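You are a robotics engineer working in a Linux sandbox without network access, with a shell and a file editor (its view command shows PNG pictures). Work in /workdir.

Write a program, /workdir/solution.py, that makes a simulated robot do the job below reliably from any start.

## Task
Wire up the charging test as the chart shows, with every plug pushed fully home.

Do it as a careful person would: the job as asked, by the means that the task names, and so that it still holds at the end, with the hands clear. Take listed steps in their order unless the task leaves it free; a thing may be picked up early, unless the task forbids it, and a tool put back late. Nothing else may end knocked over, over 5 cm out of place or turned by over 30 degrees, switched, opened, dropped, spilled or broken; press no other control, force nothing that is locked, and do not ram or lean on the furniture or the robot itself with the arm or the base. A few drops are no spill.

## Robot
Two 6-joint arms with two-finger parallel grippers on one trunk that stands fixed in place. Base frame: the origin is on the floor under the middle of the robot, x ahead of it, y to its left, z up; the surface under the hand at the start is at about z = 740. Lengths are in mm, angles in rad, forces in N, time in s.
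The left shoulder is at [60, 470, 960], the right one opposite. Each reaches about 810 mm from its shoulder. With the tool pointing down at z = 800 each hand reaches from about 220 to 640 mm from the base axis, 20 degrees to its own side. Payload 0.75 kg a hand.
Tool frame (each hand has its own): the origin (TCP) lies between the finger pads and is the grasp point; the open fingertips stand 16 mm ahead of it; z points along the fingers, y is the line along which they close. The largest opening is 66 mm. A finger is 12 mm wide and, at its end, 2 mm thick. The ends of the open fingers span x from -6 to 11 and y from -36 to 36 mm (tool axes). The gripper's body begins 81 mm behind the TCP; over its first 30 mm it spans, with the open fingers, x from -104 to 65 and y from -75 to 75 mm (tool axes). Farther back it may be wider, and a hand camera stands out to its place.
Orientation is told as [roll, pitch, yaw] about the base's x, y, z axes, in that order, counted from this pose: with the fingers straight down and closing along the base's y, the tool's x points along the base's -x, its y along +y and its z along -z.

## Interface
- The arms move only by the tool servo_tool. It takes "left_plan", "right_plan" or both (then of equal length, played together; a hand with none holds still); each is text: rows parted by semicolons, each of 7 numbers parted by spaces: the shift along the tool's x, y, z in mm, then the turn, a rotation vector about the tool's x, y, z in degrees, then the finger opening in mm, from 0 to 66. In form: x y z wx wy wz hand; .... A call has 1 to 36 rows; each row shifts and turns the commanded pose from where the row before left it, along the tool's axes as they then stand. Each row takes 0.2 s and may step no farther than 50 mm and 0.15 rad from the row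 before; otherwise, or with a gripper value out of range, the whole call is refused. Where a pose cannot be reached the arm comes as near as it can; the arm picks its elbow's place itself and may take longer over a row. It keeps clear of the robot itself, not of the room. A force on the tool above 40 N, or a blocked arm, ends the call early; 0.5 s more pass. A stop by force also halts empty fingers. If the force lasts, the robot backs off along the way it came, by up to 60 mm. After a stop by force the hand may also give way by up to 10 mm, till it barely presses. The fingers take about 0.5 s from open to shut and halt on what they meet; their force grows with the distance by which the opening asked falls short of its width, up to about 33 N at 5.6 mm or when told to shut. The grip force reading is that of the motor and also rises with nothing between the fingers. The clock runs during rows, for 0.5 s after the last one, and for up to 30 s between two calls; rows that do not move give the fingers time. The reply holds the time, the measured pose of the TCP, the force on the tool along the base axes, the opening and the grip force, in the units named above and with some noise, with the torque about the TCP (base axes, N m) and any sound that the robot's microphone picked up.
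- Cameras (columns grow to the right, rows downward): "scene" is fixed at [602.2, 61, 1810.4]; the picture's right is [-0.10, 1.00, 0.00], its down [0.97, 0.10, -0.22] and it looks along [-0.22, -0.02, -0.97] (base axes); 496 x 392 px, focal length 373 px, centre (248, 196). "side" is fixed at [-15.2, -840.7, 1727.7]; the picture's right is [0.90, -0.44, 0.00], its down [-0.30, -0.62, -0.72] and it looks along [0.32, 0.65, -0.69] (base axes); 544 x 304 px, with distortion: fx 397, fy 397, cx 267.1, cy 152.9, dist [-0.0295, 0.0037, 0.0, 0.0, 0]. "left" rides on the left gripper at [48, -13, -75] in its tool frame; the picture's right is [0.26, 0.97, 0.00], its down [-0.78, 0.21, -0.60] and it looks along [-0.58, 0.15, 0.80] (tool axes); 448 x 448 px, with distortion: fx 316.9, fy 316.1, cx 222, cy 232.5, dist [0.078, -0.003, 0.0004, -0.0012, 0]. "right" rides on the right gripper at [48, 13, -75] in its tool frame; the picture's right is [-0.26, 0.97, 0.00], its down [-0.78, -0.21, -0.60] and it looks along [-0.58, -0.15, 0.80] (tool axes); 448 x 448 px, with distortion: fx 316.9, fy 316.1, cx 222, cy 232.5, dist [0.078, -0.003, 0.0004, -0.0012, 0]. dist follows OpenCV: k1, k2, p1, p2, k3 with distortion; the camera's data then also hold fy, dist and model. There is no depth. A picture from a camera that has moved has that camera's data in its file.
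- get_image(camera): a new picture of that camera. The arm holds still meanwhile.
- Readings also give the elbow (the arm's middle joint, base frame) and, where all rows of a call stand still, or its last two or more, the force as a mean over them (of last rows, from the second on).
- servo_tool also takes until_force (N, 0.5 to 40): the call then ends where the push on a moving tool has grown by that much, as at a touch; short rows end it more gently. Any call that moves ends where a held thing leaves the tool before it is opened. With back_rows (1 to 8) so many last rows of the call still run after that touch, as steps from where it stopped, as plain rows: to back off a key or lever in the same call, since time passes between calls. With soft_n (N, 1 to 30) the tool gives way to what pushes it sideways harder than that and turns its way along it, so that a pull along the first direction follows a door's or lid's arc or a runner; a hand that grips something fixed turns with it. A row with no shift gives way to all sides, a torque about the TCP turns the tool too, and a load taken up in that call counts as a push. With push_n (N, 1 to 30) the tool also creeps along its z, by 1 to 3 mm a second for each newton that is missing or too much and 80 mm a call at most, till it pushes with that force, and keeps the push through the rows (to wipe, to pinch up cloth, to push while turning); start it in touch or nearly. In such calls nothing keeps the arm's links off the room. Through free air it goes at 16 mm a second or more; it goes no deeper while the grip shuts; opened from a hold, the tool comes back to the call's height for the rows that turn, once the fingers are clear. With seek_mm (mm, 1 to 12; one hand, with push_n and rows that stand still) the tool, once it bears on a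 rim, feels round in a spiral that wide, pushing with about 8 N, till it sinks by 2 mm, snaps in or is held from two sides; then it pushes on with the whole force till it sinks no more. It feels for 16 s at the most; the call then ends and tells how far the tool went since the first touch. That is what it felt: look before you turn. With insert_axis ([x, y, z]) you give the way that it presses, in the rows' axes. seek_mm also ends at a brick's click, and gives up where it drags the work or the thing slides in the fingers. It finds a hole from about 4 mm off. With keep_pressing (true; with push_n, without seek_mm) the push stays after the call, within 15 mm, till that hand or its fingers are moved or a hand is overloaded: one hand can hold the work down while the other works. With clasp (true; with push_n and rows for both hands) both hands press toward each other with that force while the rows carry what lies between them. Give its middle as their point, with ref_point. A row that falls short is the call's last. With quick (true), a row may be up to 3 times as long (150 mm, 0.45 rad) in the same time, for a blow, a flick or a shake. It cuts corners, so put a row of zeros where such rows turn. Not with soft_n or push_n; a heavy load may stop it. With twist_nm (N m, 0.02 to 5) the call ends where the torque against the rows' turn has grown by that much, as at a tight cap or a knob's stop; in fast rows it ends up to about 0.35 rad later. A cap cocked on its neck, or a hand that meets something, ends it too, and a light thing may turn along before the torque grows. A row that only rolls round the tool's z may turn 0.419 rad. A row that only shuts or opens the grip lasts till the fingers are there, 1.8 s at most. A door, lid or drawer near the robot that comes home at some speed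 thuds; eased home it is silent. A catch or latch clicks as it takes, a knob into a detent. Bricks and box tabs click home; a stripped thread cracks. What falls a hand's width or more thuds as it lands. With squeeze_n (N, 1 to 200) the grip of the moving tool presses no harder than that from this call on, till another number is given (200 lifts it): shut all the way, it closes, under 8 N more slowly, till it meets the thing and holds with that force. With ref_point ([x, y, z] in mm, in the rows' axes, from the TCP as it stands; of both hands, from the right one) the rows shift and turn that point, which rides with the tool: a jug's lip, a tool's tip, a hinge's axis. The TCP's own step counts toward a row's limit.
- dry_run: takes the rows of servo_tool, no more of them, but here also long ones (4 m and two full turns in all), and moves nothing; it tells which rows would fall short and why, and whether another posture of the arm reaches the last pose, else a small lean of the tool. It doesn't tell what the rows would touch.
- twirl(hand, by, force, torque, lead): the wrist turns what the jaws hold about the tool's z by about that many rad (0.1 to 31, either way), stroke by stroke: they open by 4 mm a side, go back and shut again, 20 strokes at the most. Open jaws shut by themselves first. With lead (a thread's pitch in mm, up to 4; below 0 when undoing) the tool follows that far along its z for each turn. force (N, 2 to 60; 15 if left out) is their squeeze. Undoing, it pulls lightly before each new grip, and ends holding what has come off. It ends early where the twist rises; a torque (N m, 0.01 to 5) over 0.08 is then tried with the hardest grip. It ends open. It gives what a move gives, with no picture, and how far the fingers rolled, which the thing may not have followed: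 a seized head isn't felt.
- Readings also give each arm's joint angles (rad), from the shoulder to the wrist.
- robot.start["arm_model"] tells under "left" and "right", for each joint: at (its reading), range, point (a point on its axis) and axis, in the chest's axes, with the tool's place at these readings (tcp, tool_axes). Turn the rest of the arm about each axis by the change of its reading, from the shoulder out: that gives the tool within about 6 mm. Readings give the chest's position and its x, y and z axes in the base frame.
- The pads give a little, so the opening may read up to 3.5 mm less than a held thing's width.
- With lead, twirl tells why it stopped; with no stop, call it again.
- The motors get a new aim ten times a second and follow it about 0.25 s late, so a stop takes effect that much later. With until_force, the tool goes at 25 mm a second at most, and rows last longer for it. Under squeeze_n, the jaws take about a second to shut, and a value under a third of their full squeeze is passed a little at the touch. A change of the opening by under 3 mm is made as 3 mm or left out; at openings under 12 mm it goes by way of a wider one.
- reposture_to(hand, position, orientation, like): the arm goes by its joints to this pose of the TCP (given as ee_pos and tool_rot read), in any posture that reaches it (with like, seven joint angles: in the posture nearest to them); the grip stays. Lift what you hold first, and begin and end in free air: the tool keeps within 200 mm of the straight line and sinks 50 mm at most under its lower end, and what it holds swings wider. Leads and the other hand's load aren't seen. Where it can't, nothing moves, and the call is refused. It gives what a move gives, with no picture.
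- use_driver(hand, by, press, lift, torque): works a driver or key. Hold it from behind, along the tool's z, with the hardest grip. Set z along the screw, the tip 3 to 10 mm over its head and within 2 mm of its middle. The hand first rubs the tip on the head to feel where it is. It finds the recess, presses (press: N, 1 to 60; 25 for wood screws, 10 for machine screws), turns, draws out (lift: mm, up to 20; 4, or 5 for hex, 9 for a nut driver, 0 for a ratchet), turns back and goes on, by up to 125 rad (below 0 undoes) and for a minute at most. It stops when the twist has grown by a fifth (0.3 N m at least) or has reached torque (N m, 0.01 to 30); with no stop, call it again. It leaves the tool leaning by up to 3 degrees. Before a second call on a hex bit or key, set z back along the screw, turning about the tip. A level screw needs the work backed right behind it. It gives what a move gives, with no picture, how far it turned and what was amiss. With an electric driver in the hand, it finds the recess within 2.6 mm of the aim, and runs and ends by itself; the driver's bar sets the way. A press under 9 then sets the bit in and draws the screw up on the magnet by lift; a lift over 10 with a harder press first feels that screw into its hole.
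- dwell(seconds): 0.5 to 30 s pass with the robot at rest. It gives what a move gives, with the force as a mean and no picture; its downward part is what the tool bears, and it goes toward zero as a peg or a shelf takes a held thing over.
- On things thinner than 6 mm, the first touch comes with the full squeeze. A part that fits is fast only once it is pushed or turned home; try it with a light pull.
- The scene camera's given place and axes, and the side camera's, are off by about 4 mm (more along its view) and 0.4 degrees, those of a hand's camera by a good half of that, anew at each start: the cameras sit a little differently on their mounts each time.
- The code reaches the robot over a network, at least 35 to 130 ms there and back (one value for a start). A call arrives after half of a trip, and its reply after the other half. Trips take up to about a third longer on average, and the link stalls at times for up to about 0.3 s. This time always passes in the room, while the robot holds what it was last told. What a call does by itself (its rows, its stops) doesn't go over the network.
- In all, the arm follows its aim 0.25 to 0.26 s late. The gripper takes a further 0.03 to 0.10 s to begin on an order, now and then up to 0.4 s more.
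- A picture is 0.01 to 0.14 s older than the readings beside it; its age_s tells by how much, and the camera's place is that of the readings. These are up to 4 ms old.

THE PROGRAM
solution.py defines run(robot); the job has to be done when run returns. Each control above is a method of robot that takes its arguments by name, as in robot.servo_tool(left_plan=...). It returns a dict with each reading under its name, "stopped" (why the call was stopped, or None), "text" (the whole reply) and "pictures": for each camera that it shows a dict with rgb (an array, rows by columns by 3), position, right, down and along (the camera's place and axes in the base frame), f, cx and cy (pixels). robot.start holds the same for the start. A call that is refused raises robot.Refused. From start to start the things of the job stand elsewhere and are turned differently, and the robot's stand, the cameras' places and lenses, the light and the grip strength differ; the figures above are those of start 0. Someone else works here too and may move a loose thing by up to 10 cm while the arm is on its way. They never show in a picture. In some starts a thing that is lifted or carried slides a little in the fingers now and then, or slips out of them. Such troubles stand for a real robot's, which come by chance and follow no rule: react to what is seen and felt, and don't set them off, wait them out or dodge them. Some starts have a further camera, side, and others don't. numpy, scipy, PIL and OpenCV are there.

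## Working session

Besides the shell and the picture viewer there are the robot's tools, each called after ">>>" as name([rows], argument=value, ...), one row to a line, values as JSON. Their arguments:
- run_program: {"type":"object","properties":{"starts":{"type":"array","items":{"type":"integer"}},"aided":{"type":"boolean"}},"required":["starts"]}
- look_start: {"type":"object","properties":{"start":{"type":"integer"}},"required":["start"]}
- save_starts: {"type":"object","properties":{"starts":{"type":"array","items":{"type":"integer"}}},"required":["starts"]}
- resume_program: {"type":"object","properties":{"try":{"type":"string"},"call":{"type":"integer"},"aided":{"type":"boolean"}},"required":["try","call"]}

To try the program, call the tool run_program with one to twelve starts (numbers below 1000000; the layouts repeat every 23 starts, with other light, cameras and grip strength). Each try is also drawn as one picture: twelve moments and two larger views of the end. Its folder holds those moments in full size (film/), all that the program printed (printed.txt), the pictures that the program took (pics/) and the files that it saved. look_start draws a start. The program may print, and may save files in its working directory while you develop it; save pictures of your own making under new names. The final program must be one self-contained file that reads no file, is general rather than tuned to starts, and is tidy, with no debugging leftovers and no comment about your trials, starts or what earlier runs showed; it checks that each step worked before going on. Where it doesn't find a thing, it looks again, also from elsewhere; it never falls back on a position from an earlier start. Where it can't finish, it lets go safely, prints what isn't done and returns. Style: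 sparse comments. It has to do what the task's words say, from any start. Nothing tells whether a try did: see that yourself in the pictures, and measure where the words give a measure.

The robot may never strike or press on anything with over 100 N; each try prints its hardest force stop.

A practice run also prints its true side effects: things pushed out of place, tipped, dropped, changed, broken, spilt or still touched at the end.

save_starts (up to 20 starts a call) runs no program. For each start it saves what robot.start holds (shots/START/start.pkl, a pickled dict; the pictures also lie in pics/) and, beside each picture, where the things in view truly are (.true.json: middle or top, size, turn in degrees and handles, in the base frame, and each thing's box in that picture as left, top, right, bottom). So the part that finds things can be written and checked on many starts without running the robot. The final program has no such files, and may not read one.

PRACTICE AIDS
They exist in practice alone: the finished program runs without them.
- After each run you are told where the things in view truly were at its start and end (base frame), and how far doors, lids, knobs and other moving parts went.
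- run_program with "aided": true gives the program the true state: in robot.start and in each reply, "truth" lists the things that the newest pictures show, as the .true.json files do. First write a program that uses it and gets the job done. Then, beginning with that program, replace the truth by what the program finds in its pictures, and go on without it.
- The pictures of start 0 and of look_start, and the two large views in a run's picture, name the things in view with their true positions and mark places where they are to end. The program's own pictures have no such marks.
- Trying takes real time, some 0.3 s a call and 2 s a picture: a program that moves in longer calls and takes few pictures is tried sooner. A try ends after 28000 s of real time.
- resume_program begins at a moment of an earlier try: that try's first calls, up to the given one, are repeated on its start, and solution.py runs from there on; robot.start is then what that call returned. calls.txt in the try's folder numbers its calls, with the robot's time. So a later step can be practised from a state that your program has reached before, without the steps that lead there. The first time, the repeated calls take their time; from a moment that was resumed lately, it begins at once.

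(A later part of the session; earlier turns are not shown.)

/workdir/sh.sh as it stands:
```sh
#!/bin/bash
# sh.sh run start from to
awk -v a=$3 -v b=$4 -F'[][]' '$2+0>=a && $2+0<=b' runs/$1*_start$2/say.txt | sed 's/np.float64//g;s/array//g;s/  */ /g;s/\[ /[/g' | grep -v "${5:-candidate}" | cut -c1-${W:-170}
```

View /workdir/v/a.jpg

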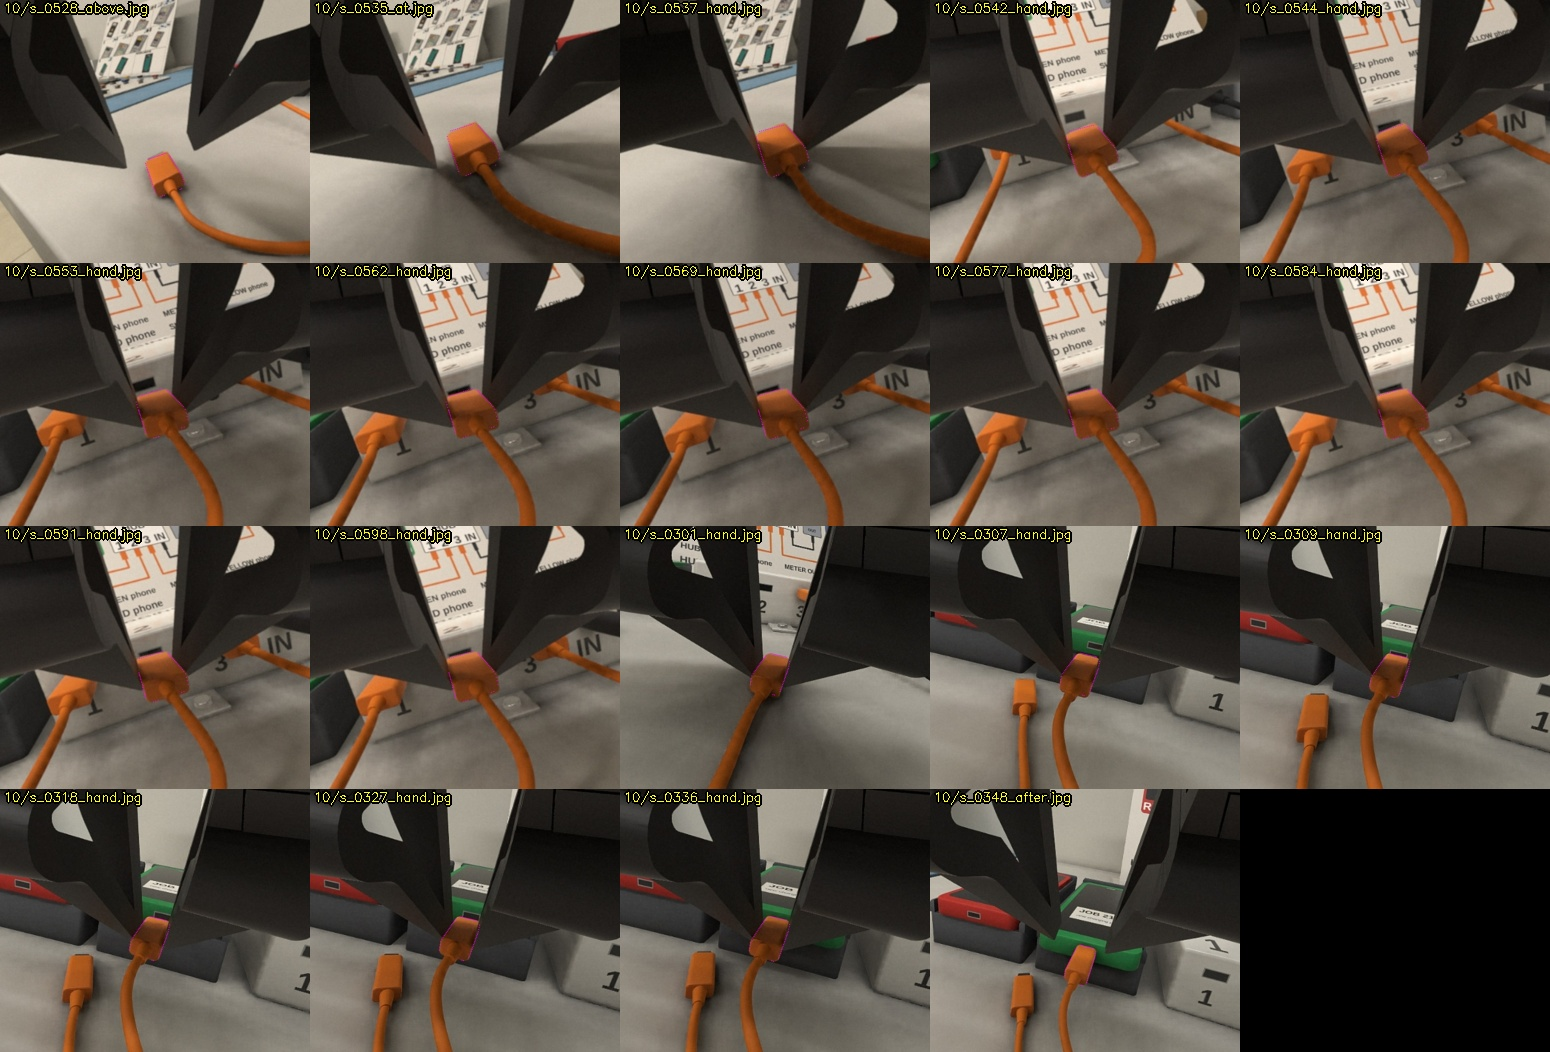

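```bash
cd /workdir; python3 - <<'E'
import cv2,glob,numpy as np
ims=[]
for n,k in ((528,'above'),(535,'at'),(537,'hand'),(544,'hand'),(553,'hand'),(598,'hand'),(362,None),(170,None)):
    if k is None:
        f=[x for x in sorted(glob.glob('runs/027_start10/s_*hand.jpg')) if int(x.split('s_')[-1][:4])>=n][1]
    else: f=f'runs/027_start10/s_{n:04d}_{k}.jpg'
    im=cv2.imread(f)[400:720,290:610] if n!=528 else cv2.imread(f)[470:790,290:610]
    im=cv2.convertScaleAbs(cv2.resize(im,(390,390),interpolation=cv2.INTER_CUBIC),alpha=1.5);cv2.putText(im,f[-14:-4],(3,16),0,.55,(0,255,255),2);ims.append(im)
cv2.imwrite('v/a.jpg',np.vstack([np.hstack(ims[:4]),np.hstack(ims[4:])]))
E
W=130 ./sh.sh 027 10 309 335 "candidate\|hand"; W=130 ./sh.sh 027 10 544 560 "candidate\|hand"
```

```text
[311] lined [-3.07 0.46 -0.09]
[312] touch 2.0 [1.38 -1.43 0.31] [-7.2 7.2 2.3]
[313] touch 5.0 [2.23 -4.13 0.59] [-6.7 6. 2.2]
[313] tap aim [0. 0. 0.]
[314] press 10 [2.4 -5.31 0.09] [-14.1 4.2 2.6]
[315] press 15 [2.6 -5.73 -0.01] [-23.4 9. 2. ]
[316] press 19 [2.71 -5.92 -0.36] [-27.9 8.6 3.6]
[321] lined [-3.15 -1.27 1.31]
[322] touch 2.0 [0.65 -3.17 0.2 ] [-7.5 5.6 2.6]
[322] tap aim [1.41 0.11 -0.41]
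[323] press 10 [2.56 -4.33 -0.77] [-16.7 7.9 2.6]
[324] press 15 [2.68 -4.78 -0.91] [-26.8 10.9 4.7]
[325] press 19 [2.47 -5.18 -0.82] [-31.1 11. 3.9]
[330] lined [-3.6 -0.68 1.05]
[331] touch 2.0 [1.07 -1.61 -0.16] [-7. 7.8 2.7]
[331] tap aim [1.24 0.1 -1.37]
[332] press 10 [2.64 -1.97 -1.98] [-19.9 8.5 4.4]
[333] press 15 [2.78 -2.34 -2.08] [-23. 6.6 4.5]
[334] press 19 [3.34 -2.53 -1.25] [-29.3 12.4 5.2]
[335] REPLY None ['heard: snap']
[544] wide 0.85 [-1. 0.08 0.69 -3.4 1.03 0.68]
[545] lined [-3.29 0.67 -0.09]
[546] touch 2.0 [0.36 1.89 -0.18] [-6.8 -7. 2.2]
[546] tap aim [0. 0. 0.]
[547] press 10 [0.63 1.84 -0.36] [-17.7 -6.7 2.7]
[548] press 15 [0.91 1.85 -0.49] [-23.2 -8.9 3.7]
[549] press 19 [4.97 0.2 0.48] [-21.3 -4.3 2.1]
[550] press 23 [5.26 0.02 0.28] [-30.9 -8.3 4. ]
[551] press 27 [4.69 0.62 0.59] [-0.9 -0.2 3.7]
[556] lined [-4.16 1.2 0.71]
[557] touch 2.0 [-0.91 1.74 0.52] [-12. -10.4 6.3]
[557] tap aim [3.39 -0.18 -0.88]
[558] press 10 [4.62 0.37 -0.27] [-14.9 -7. 1.8]
[559] press 15 [5.01 0.24 -0.5 ] [-21.7 -7.3 3. ]
[560] press 19 [5.22 0.1 -0.49] [-22.3 -3.5 4.4]
```

View /workdir/v/a.jpg

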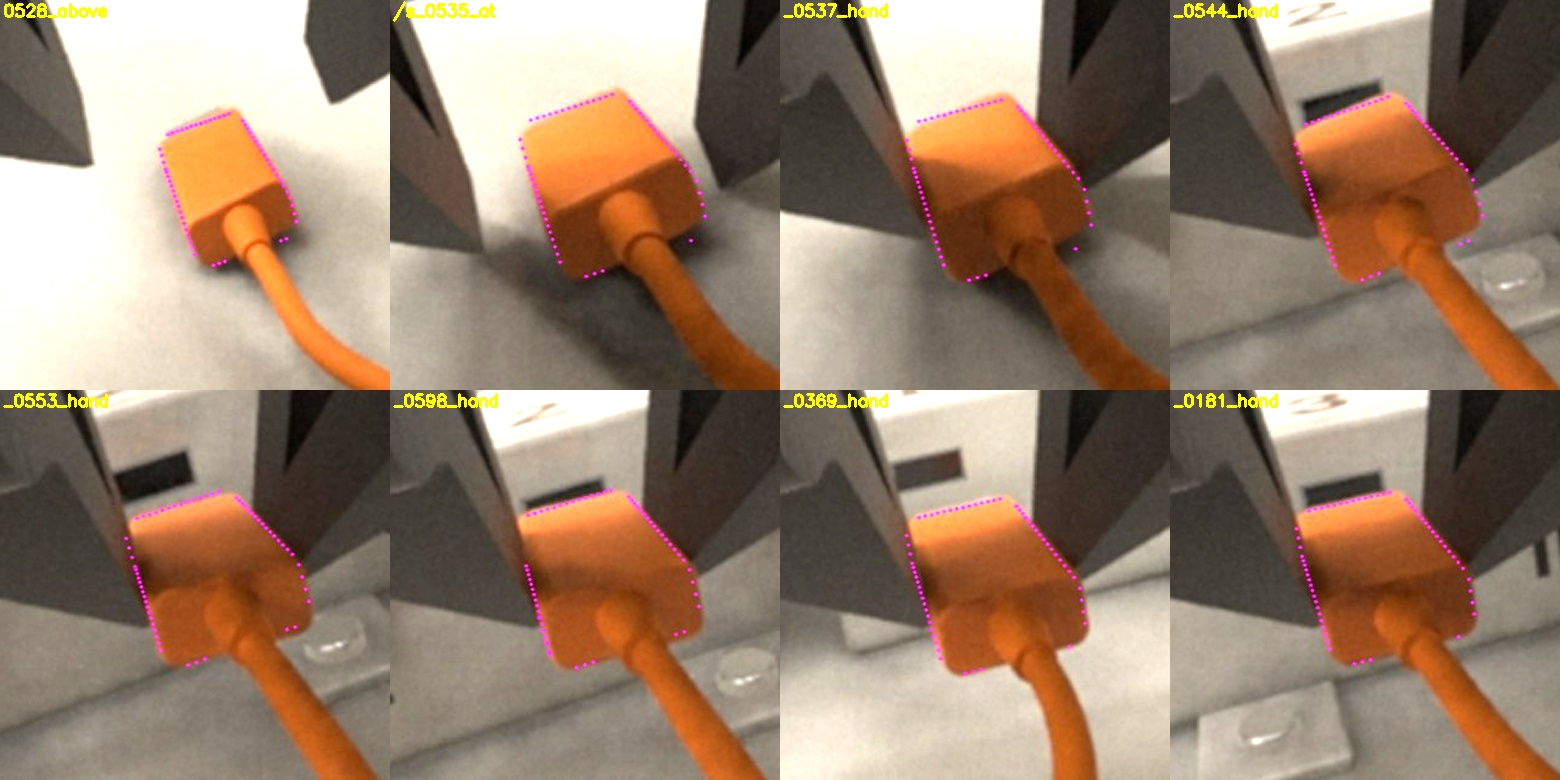

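```bash
cd /workdir && ls && wc -l src/*.py && cat mk.sh && cat src/a_base.py src/b_view.py
```

```text
cal1.py
cal2.py
cal3.py
cal4.py
dim.pkl
e1.py
e2.py
e3.py
ed.py
exp
fits.pkl
lay.py
lib0.py
mk.sh
mont.py
moves.pkl
off.py
pics
pv.py
q1.py
q10.py
q11.py
q12.py
q13.py
q14.py
q15.py
q2.py
q20.py
q3.py
q4.py
q5.py
q6.py
q7.py
q8.py
q9.py
rep.py
runs
sh.sh
shots
solution.py
src
src_015
src_016
src_017
src_018
src_old
st.py
st.sh
start0
sv.py
t1.py
t2.py
t3.py
t4.py
taps.py
tools.py
v
vis0.py
zoom.py
   225 src/a_base.py
   212 src/b_view.py
   438 src/c_arm.py
   368 src/d_find.py
    41 src/dbg.py
   309 src/e_hand.py
   437 src/f_job.py
    16 src/x_res.py
    49 src/y1.py
    46 src/y2.py
    78 src/y3.py
  2219 total
#!/bin/bash
cd /workdir; cat $(for f in "$@"; do echo src/$f*.py; done) src/dbg.py > solution.py; python3 -c "import solution"
"""Wires up the charging test with two soft arms, guided by the hand cameras.

Lengths are in mm. Poses are (position, rotation matrix) in the bench frame: the origin lies on the
bench top under the front faces of the devices, x points into the sockets, y to the left, z up.
"""
import collections
import functools
import itertools
import math

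import cv2
import numpy as np
from scipy.spatial.transform import Rotation

HANDS = ("left", "right")
EX, EY, EZ = np.eye(3)
TOOL_DOWN = np.diag([-1.0, 1.0, -1.0])


class Trouble(Exception):
    """A step did not work and may be tried again."""


# ---------------------------------------------------------------- geometry

def rod(v):
    return cv2.Rodrigues(np.array(v, float))[0]


def unrod(R):
    return Rotation.from_matrix(R).as_rotvec()


def norm(v):
    return np.linalg.norm(v, axis=-1)


def unit(v):
    return v / np.maximum(norm(v), 1e-9)[..., None]


def wrap(a):
    return (a + math.pi) % (2 * math.pi) - math.pi


def turn(yaw):
    return rod(EZ * yaw)


def heading(R):
    return math.atan2(R[1, 0], R[0, 0])


def nearest_rotation(M):
    u, _, v = np.linalg.svd(np.array(M, float))
    return u @ v


def chain(a, b):
    return a[0] + a[1] @ b[0], a[1] @ b[1]


def inverse(a):
    return -a[1].T @ a[0], a[1].T


def shifted(a, d):
    return a[0] + d, a[1]


def at_height(a, z):
    return np.r_[a[0][:2], z], a[1]


def backed(a, distance):
    return a[0] - a[1][:, 2] * distance, a[1]


def placed(points, a):
    return points @ a[1].T + a[0]


def nudged(a, d):
    return a[0] + d[:3], rod(d[3:]) @ a[1]


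def gap(a, b):
    """The shift and turn that take pose b to pose a."""
    return np.r_[a[0] - b[0], unrod(a[1] @ b[1].T)]


def lean(tilt, yaw=0.0):
    """Tool orientation with the fingers leaning forward by tilt degrees."""
    return turn(yaw) @ rod(-EY * math.radians(tilt)) @ TOOL_DOWN


def spread(mm, deg):
    return np.r_[np.broadcast_to(mm, 3), np.radians(np.broadcast_to(deg, 3))]


def pairs(*v):
    return np.array(v, float).reshape(-1, 2)


def oval(a, b, ra, rb, n=12, first=0, last=360):
    t = np.radians(np.linspace(first, last, n, endpoint=abs(last - first) < 360))
    return np.c_[a + ra * np.cos(t), b + rb * np.sin(t)]


def oblong(a, b, ra, rb):
    return pairs(a - ra, b - rb, a + ra, b - rb, a + ra, b + rb, a - ra, b + rb)


# ---------------------------------------------------------------- the equipment

SOCKET_Z = 36.0
PHONES = {"red": 255.0, "green": 163.0, "yellow": -318.0}
# name: plug that fits, y, number of the phone (0 for the screwed-down boxes)
SOCKETS = {
    "HUB 1": ("wide", 80.0, 0), "HUB 2": ("wide", 40.0, 0), "HUB 3": ("wide", 0.05, 0),
    "HUB IN": ("round", -39.9, 0), "SUPPLY OUT": ("round", -119.85, 0),
    "METER IN": ("narrow", -197.8, 0), "METER OUT": ("wide", -237.85, 0),
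    "RED phone": ("narrow", 255.0, 1), "GREEN phone": ("narrow", 163.0, 2), "YELLOW phone": ("narrow", -318.0, 3),
}
# the first socket of a link takes the end that is on the left while the lead lies untwisted
CHART = [("HUB 1", "GREEN phone"), ("HUB 2", "RED phone"), ("HUB 3", "METER IN"),
         ("METER OUT", "YELLOW phone"), ("HUB IN", "SUPPLY OUT")]
LINKS = {socket: link for link in CHART for socket in link}
# kind: half sizes of the body, radii of its long and end edges, length of the metal nose
PLUGS = {"wide": (np.array([15.0, 8.5, 4.5]), (2.3, 0.6), 9.0),
         "narrow": (np.array([13.5, 6.5, 4.0]), (2.0, 0.5), 7.0),
         "round": (np.array([15.0, 5.5, 5.5]), (3.6, 1.2), 10.0)}
# depth, y, half width, height
BOXES = [(84, 20, 82, 50), (120, -120, 37, 60), (84, -218, 42, 50)] + [(155, y, 38, 41) for y in PHONES.values()]
SOLIDS = np.array([[[1.0, y - w, -1], [d, y + w, h - 0.8]] for d, y, w, h in BOXES])
# silhouette of a finger in the tool frame; y counts from its gripping face
FINGER = np.array([[14.77, 15.97, -16.5], [8.24, 2.06, 15.67], [8.24, -0.03, 15.67],
                   [-1.44, -0.15, 15.42], [-13.55, 3.25, -17.96]])
PINCH = np.array([3.4, 0.0, 15.55])

DARK = -np.ones(3) / 3
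HUE = {"red": np.array([1, -0.5, -0.5]), "green": np.array([-0.6, 1, -0.4]),
       "yellow": np.array([0.6, 0.4, -1]), "blue": np.array([-0.8, -0.2, 1])}
# advance and outlines of the printed characters, 141 units high
GLYPHS = {
    "1": (114, [pairs(13, 0, 108, 0, 108, 21, 76, 21, 76, 141, 49, 141, 14, 118, 14, 96, 48, 117, 48, 21, 13, 21)]),
    "2": (114, [pairs(7, 0, 106, 0, 106, 23, 40, 23, 49, 35, 90, 71, 103, 96, 100, 123, 82, 140, 56, 143, 27, 136,
                      8, 103, 37, 101, 43, 116, 57, 121, 71, 116, 75, 102, 69, 87, 23, 43, 7, 20)]),
    "3": (114, [pairs(5, 38, 20, 8, 56, -2, 93, 8, 107, 39, 98, 61, 73, 72, 95, 84, 103, 106, 90, 133, 56, 143,
                      22, 133, 7, 104, 35, 102, 41, 116, 55, 121, 70, 116, 74, 102, 68, 88, 41, 83, 41, 60,
                      71, 55, 78, 41, 72, 25, 56, 20, 41, 26, 33, 41)]),
    "I": (57, [pairs(14, 0, 43, 0, 43, 141, 14, 141)]),
    "N": (148, [pairs(14, 0, 40, 0, 39, 107, 100, 0, 134, 0, 134, 141, 108, 141, 109, 33, 47, 141, 14, 141)]),
    "O": (159, [oval(80, 70.5, 72.5, 74, 14), oval(80, 70.5, 42, 50.5)[::-1]]),
    "U": (148, [np.r_[oval(74, 54, 62, 57, 7, 180, 360), pairs(135, 141, 106, 141),
                      oval(74, 54, 32, 33, 5, 360, 180), pairs(42, 141, 12, 141)]]),
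    "T": (125, [pairs(48, 0, 77, 0, 77, 118, 123, 118, 123, 141, 2, 141, 2, 118, 48, 118)]),
}


def word(text, middle, base, height, width):
    at, out = -sum(GLYPHS[c][0] for c in text) / 2, []
    for c in text:
        out += [(g + [at, 0]) * [width / 141, height / 141] + [middle, base] for g in GLYPHS[c][1]]
        at += GLYPHS[c][0]
    return out


class Landmarks:
    """Points along the printed and coloured edges of the devices, with the colour step across each."""

    def __init__(self):
        self.rows = []
        light = np.array([0.7, 0.3, 0])
        mouths = {"wide": (6.75, 2.94), "narrow": (4.59, 1.6)}
        for kind, y, part in SOCKETS.values():
            z = SOCKET_Z - (0.2 if part else 0)
            mouth = oval(-y, z, 3.37, 3.37) if kind == "round" else oblong(-y, z, *mouths[kind])
            self.front([mouth], DARK, part, x=0.25 if part else 0, weight=2)
        for name in ("1", "2", "3", "IN"):
            y = SOCKETS["HUB " + name][1]
            self.front(word(name, -y - 0.21, 12.4, 11.62, 11.8), DARK)
            self.top(word(name, -y - 0.3, 6.64, 15.41, 15.61), 50, DARK)
        self.front(word("OUT", 119.7, 12.7, 11.04, 10.92), DARK)
        self.top(word("OUT", 119.83, 8.91, 11.08, 10.83), 60.05, DARK)
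        self.top([oblong(119.83, 58.65, 25.28, 15.63)], 60.05, -DARK)
        self.top([oblong(217.81, 41.74, 28.39, 11.34)], 50.05, -DARK)
        self.front(word("IN", 197.78, 12.3, 11.79, 11.79) + word("OUT", 237.73, 12.67, 11.07, 10.9), light)
        self.top(word("IN", 197.77, 6.13, 16.27, 15.78) + word("OUT", 237.85, 8.58, 11.66, 10.87), 50.05, light)
        self.front([pairs(179, 0, 204, 0), pairs(232, 0, 257, 0)], HUE["blue"], weight=0.5)
        for part, (colour, y) in enumerate(PHONES.items(), 1):
            self.front([pairs(-y - 36, 0, -y + 36, 0)], DARK, x=2.92, weight=0.5)
            self.front([pairs(-y - 26, 29.62, -y + 26, 29.62)], HUE[colour], part, x=0.25, weight=0.5)
            self.top([oblong(-y, 73.71, 30.72, 64.85)], 42.88, -HUE[colour], part, weight=0.5)
            self.top([oblong(-y, 44.32, 22.23, 13.5)], 43.1, -DARK, part)
        rows = np.array(self.rows)
        self.point, self.tangent, self.facing, self.step = np.split(rows[:, :12], 4, axis=1)
        self.part, self.weight = rows[:, 12].astype(int), rows[:, 13]

    def front(self, shapes, step, part=0, x=0.0, weight=1.0):
        for g in shapes:
            self.add(np.c_[np.full(len(g), x), -g[:, 0], g[:, 1]], [*-EX, *step, part, weight])

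    def top(self, shapes, z, step, part=0, weight=1.0):
        for g in shapes:
            self.add(np.c_[g[:, 1], -g[:, 0], np.full(len(g), z)], [*EZ, *step, part, weight])

    def add(self, corners, tail):
        for a, b in zip(corners, corners[1:] if len(corners) == 2 else np.roll(corners, -1, 0)):
            length = norm(b - a)
            count = int(min(max(2, round(length / 1.6) - 1), length ** 0.62 + 1))
            for u in np.linspace(1 / length, 1 - 1 / length, count) if length > 2.6 else [0.5]:
                self.rows.append([*(a + u * (b - a)), *((b - a) / length), *tail])

    def placed(self, phones):
        """Points and tangents with each phone shifted and turned in its cradle."""
        point, tangent = self.point.copy(), self.tangent.copy()
        for part, (y, (dx, dy, yaw)) in enumerate(zip(PHONES.values(), phones), 1):
            i, R = self.part == part, turn(yaw)
            point[i] = (point[i] - EY * y) @ R.T + [dx, y + dy, 0]
            tangent[i] = tangent[i] @ R.T
        return point, tangent


MARKS = Landmarks()


# ---------------------------------------------------------------- pictures

class View:
    """One picture with the pose of its camera (axes: right, down, along)."""

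    def __init__(self, picture):
        self.rgb = np.ascontiguousarray(picture["rgb"])
        self.soft = cv2.GaussianBlur(self.rgb.astype(np.float32), (0, 0), 0.7)
        self.focal = np.array([picture["f"], picture.get("fy", picture["f"])])
        self.centre = np.array([picture["cx"], picture["cy"]]) - 0.5
        self.dist = np.array(picture.get("dist", np.zeros(5)), float)
        axes = np.array([picture["right"], picture["down"], picture["along"]]).T
        self.pose = self.given = np.array(picture["position"], float), nearest_rotation(axes)
        self.size = np.array(self.rgb.shape[1::-1])
        self.free = np.ones(self.rgb.shape[:2], np.uint8)

    def pixels(self, local):
        depth = np.maximum(local[..., 2], 1e-3)
        x, y = local[..., 0] / depth, local[..., 1] / depth
        k1, k2, p1, p2 = self.dist[:4]
        r = np.minimum(x * x + y * y, 2.5)
        k = 1 + k1 * r + k2 * r * r
        bent = [x * k + 2 * p1 * x * y + p2 * (r + 2 * x * x), y * k + p1 * (r + 2 * y * y) + 2 * p2 * x * y]
        return np.clip(np.stack(bent, -1) * self.focal + self.centre, -1e4, 1e4)

    def project(self, points):
        return self.pixels((points - self.pose[0]) @ self.pose[1])

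    def slopes(self, points):
        """Pixels per mm that each point moves: points by picture axes by space axes."""
        here = self.project(points)
        return np.stack([(self.project(points + 0.05 * a) - here) / 0.05 for a in np.eye(3)], -1)

    def shows(self, uv):
        ok = (uv > 3).all(-1) & (uv < self.size - 4).all(-1)
        i = np.where(ok[..., None], uv, 0).round().astype(int)
        return ok & (self.free[i[..., 1], i[..., 0]] > 0)

    def sample(self, uv, image):
        uv = uv.astype(np.float32)
        return cv2.remap(image, uv[..., 0], uv[..., 1], cv2.INTER_LINEAR, borderMode=cv2.BORDER_REPLICATE)

    def edges(self, points, tangents):
        uv = self.project(points)
        return uv, unit(self.project(points + 0.2 * tangents) - uv)[:, ::-1] * [1, -1]

    def cover(self, points, margin):
        """Marks the part of the picture behind a convex solid as unusable."""
        hull = cv2.convexHull(self.project(points).round().astype(np.int32))
        cv2.fillConvexPoly(self.free, hull, 0)
        cv2.polylines(self.free, [hull], True, 0, 2 * margin + 1)

    def seek(self, uv, normals, steps, reach, image=None):
        """Offset along each normal to the best matching edge, and a weight from that edge's contrast."""
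        along = np.arange(-reach - 1, reach + 1.01, 0.5)
        grid = uv[:, None] + normals[:, None] * along[None, :, None]
        side = (normals[:, ::-1] * [1, -1])[:, None]
        values = sum(self.sample(grid + side * a, self.soft if image is None else image) for a in (-0.8, 0, 0.8)) / 3
        rise = np.einsum("nkc,nc->nk", values[:, 2:] - values[:, :-2], steps)
        rise /= 25 + values.max((1, 2))[:, None]
        along, mid = along[2:-2], rise[:, 1:-1]
        peak = (mid >= rise[:, 2:]) & (mid > rise[:, :-2])
        score = np.where(peak, np.minimum(mid, 0.12 + 0.2 * mid) * np.exp(-0.5 * (along / (0.7 * reach + 0.5)) ** 2), -1)
        i, row = score.argmax(1), np.arange(len(uv))
        a, b, c = rise[row, i], rise[row, i + 1], rise[row, i + 2]
        offset = along[i] + 0.25 * np.clip((a - c) / np.minimum(a - 2 * b + c, -1e-6), -1, 1)
        return offset, np.where(score.max(1) > 0, np.clip((b - 0.02) / 0.06, 0, 1), 0)

    def gradients(self, image=None):
        image = cv2.GaussianBlur(self.soft if image is None else image, (0, 0), 1.0)
        level = 8 * (cv2.dilate(image.max(2), np.ones((7, 7))) + 25)[..., None]
        gx, gy = cv2.Sobel(image, -1, 1, 0) / level, cv2.Sobel(image, -1, 0, 1) / level
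        gain = self.free / (0.03 + np.sqrt((gx * gx + gy * gy).max(2)))
        return cv2.GaussianBlur(np.concatenate([gx, gy], 2) * gain[..., None], (0, 0), 0.8)

    def slide(self, uv, normals, steps, reach, rolls=(0,), zooms=(1,), image=None):
        """The edge points after the shift, roll and zoom that match the picture best."""
        pad, middle, stride = reach + 60, uv.mean(0), 2 if reach > 12 else 1
        field = np.pad(self.gradients(image), ((pad, pad), (pad, pad), (0, 0)))
        some = np.linspace(0, len(uv) - 1, min(len(uv), 300)).astype(int)
        weights = np.c_[normals[:, :1] * steps, normals[:, 1:] * steps][some].astype(np.float32)
        best = (-np.inf, uv)
        for roll, zoom in itertools.product(rolls, zooms):
            moved = (uv - middle) @ turn(roll)[:2, :2].T * zoom + middle
            cells = np.clip(moved[some].round().astype(int), -50, self.size + 50) + pad
            total = sum(field[y - reach:y + reach + 1:stride, x - reach:x + reach + 1:stride] @ w
                        for (x, y), w in zip(cells, weights))
            at = np.unravel_index(total.argmax(), total.shape)
            if total[at] > best[0]:
                best = total[at], moved + np.array(at[::-1]) * stride - reach
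        return best[1]


def hidden(points, eye, solids=SOLIDS):
    ray = eye - points
    ray = np.where(np.abs(ray) < 1e-6, 1e-6, ray)[:, None]
    a, b = (solids[None, :, 0] - points[:, None]) / ray, (solids[None, :, 1] - points[:, None]) / ray
    enter, leave = np.minimum(a, b).max(2), np.maximum(a, b).min(2)
    return ((enter < leave) & (enter > 0) & (enter < 1)).any(1)


def within(points, solids, margin):
    points = points[:, None]
    return ((points > solids[:, 0] - margin) & (points < solids[:, 1] + margin)).all(2).any(1)


def robust(weights, errors, reach):
    return weights / (1 + (errors / (0.25 * reach)) ** 2) ** 1.5


def fit_pose(view, outline, pose, doubt, reaches, image=None, noise=0.7):
    """Moves a rigid thing till its outline lies on the picture's edges.

    outline(pose) gives points, tangents and colour steps; doubt is the covariance of the given pose.
    Returns the pose, its covariance and the share of the outline that was found.
    """
    first, prior = pose, np.linalg.inv(doubt)
    for reach in reaches:
        points, tangents, steps = outline(pose)
        uv, normals = view.edges(points, tangents)
        ok = view.shows(uv)
        if ok.sum() < 6:
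            return first, doubt, 0.0
        offset, weight = view.seek(uv[ok], normals[ok], steps[ok], reach, image)
        pull = np.einsum("nk,nkj->nj", normals[ok], view.slopes(points[ok]))
        J, error = np.c_[pull, np.cross(points[ok] - pose[0], pull)], offset
        for _ in range(4):
            w = robust(weight, error, reach + 1) / noise ** 2
            H = J.T @ (J * w[:, None]) + prior
            d = np.linalg.solve(H, J.T @ (w * offset) - prior @ gap(pose, first))
            error = offset - J @ d
        pose = nudged(pose, d)
    return pose, np.linalg.inv(H), float(((np.abs(error) < 1.0) & (weight > 0.2)).mean())


def finger_outline(width):
    points, tangents = [], []
    for side in (1, -1):
        corners = (FINGER + EY * width / 2) * [1, side, 1]
        for a, b, count in ((0, 1, 14), (2, 3, 8), (3, 4, 14)):
            points += [corners[a] + u * (corners[b] - corners[a]) for u in np.linspace(0.15, 0.85, count)]
            tangents += [unit(corners[b] - corners[a]) * side] * count
    return np.array(points), np.array(tangents)


def finger_solids(width):
    whole = np.r_[FINGER[1:4], [[19.5, 26, -40], [-22, 5.5, -42], [-22, 26, -42], [22, 5, -40]]]
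    return [(whole + EY * width / 2) * [1, side, 1] for side in (1, -1)]


def find_mount(view, mount, width):
    """The hand camera's pose in the tool frame, from where it sees the fingers."""
    points, tangents = finger_outline(width)
    steps = np.tile(DARK, (len(points), 1))
    view.pose = mount
    uv, normals = view.edges(points, tangents)
    goal = view.slide(uv, normals, steps, 40, zooms=np.arange(0.88, 1.13, 0.015))
    shift = np.zeros(3)
    for _ in range(3):
        error = goal - view.project(points + shift)
        shift += np.linalg.lstsq(view.slopes(points + shift).reshape(-1, 3), error.ravel(), rcond=None)[0]
    pose, _, share = fit_pose(view, lambda p: ((points - PINCH) @ p[1].T + p[0], tangents @ p[1].T, steps),
                              (PINCH + shift, np.eye(3)), np.diag(spread(3, 0.25) ** 2), (5, 3, 2, 2))
    return chain(shifted(inverse(pose), PINCH), mount), share


def orange(image):
    return np.minimum(image[..., 0] - image[..., 1], 1.3 * (image[..., 1] - image[..., 2]))


def plug_corners(kind, pose, grow=0.0):
    signs = np.array(list(itertools.product((-1, 1), repeat=3)))
    return (signs * (PLUGS[kind][0] + grow)) @ pose[1].T + pose[0]


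def plug_outline(view, kind, pose):
    """Points along the silhouette of a plug's body, with tangents such that the normals point inward."""
    half, radii, _ = PLUGS[kind]
    eye, points, tangents = (view.pose[0] - pose[0]) @ pose[1], [], []
    for axis, sa, sb in itertools.product(range(3), (-1, 1), (-1, 1)):
        a, b, t, radius = (axis + 1) % 3, (axis + 2) % 3, np.eye(3)[axis], radii[axis > 0]
        core, span = half - radius, half[axis] - (radii[0] if axis else 1.5)
        if (sa * eye[a] > core[a]) != (sb * eye[b] > core[b]):
            p = core * (sa * np.eye(3)[a] + sb * np.eye(3)[b])
            t = t * np.sign(np.cross(p - eye, t) @ p)
            for u in np.linspace(-span, span, (16, 14, 4)[axis]):
                points.append(p + radius * unit(np.cross(p - eye, t)) + u * t)
                tangents.append(t)
    points, tangents = np.array(points), np.array(tangents)
    stub = np.array([[[-half[0] - 8, -3.6, -3.6], [-half[0] - 0.1, 3.6, 3.6]], [[-half[0] - 30, -3, -5], [-half[0] - 8, 3, 2]]])
    ok = ~hidden(points, eye, stub)
    return points[ok] @ pose[1].T + pose[0], tangents[ok] @ pose[1].T


def fit_plug(view, kind, pose, doubt, reaches, search=0):
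    image = -view.soft.mean(2, keepdims=True) if kind == "round" else np.clip(orange(view.soft), 0, None)[..., None]
    image = np.dstack([image, view.soft.max(2), view.soft.max(2)])

    def outline(pose):
        points, tangents = plug_outline(view, kind, pose)
        return points, tangents, np.tile(EX, (len(points), 1))

    if search:
        points, tangents, steps = outline(pose)
        uv, normals = view.edges(points, tangents)
        goal = view.slide(uv, normals, steps, search, rolls=np.radians([-12, -6, 0, 6, 12]), image=image)
        J = view.slopes(points)
        J = np.concatenate([J, np.cross((points - pose[0])[:, None], J)], 2).reshape(-1, 6)
        pose = nudged(pose, np.linalg.solve(J.T @ J / 10 + np.linalg.inv(doubt), J.T @ (goal - uv).ravel() / 10))
    return fit_pose(view, outline, pose, doubt, reaches, image)
```

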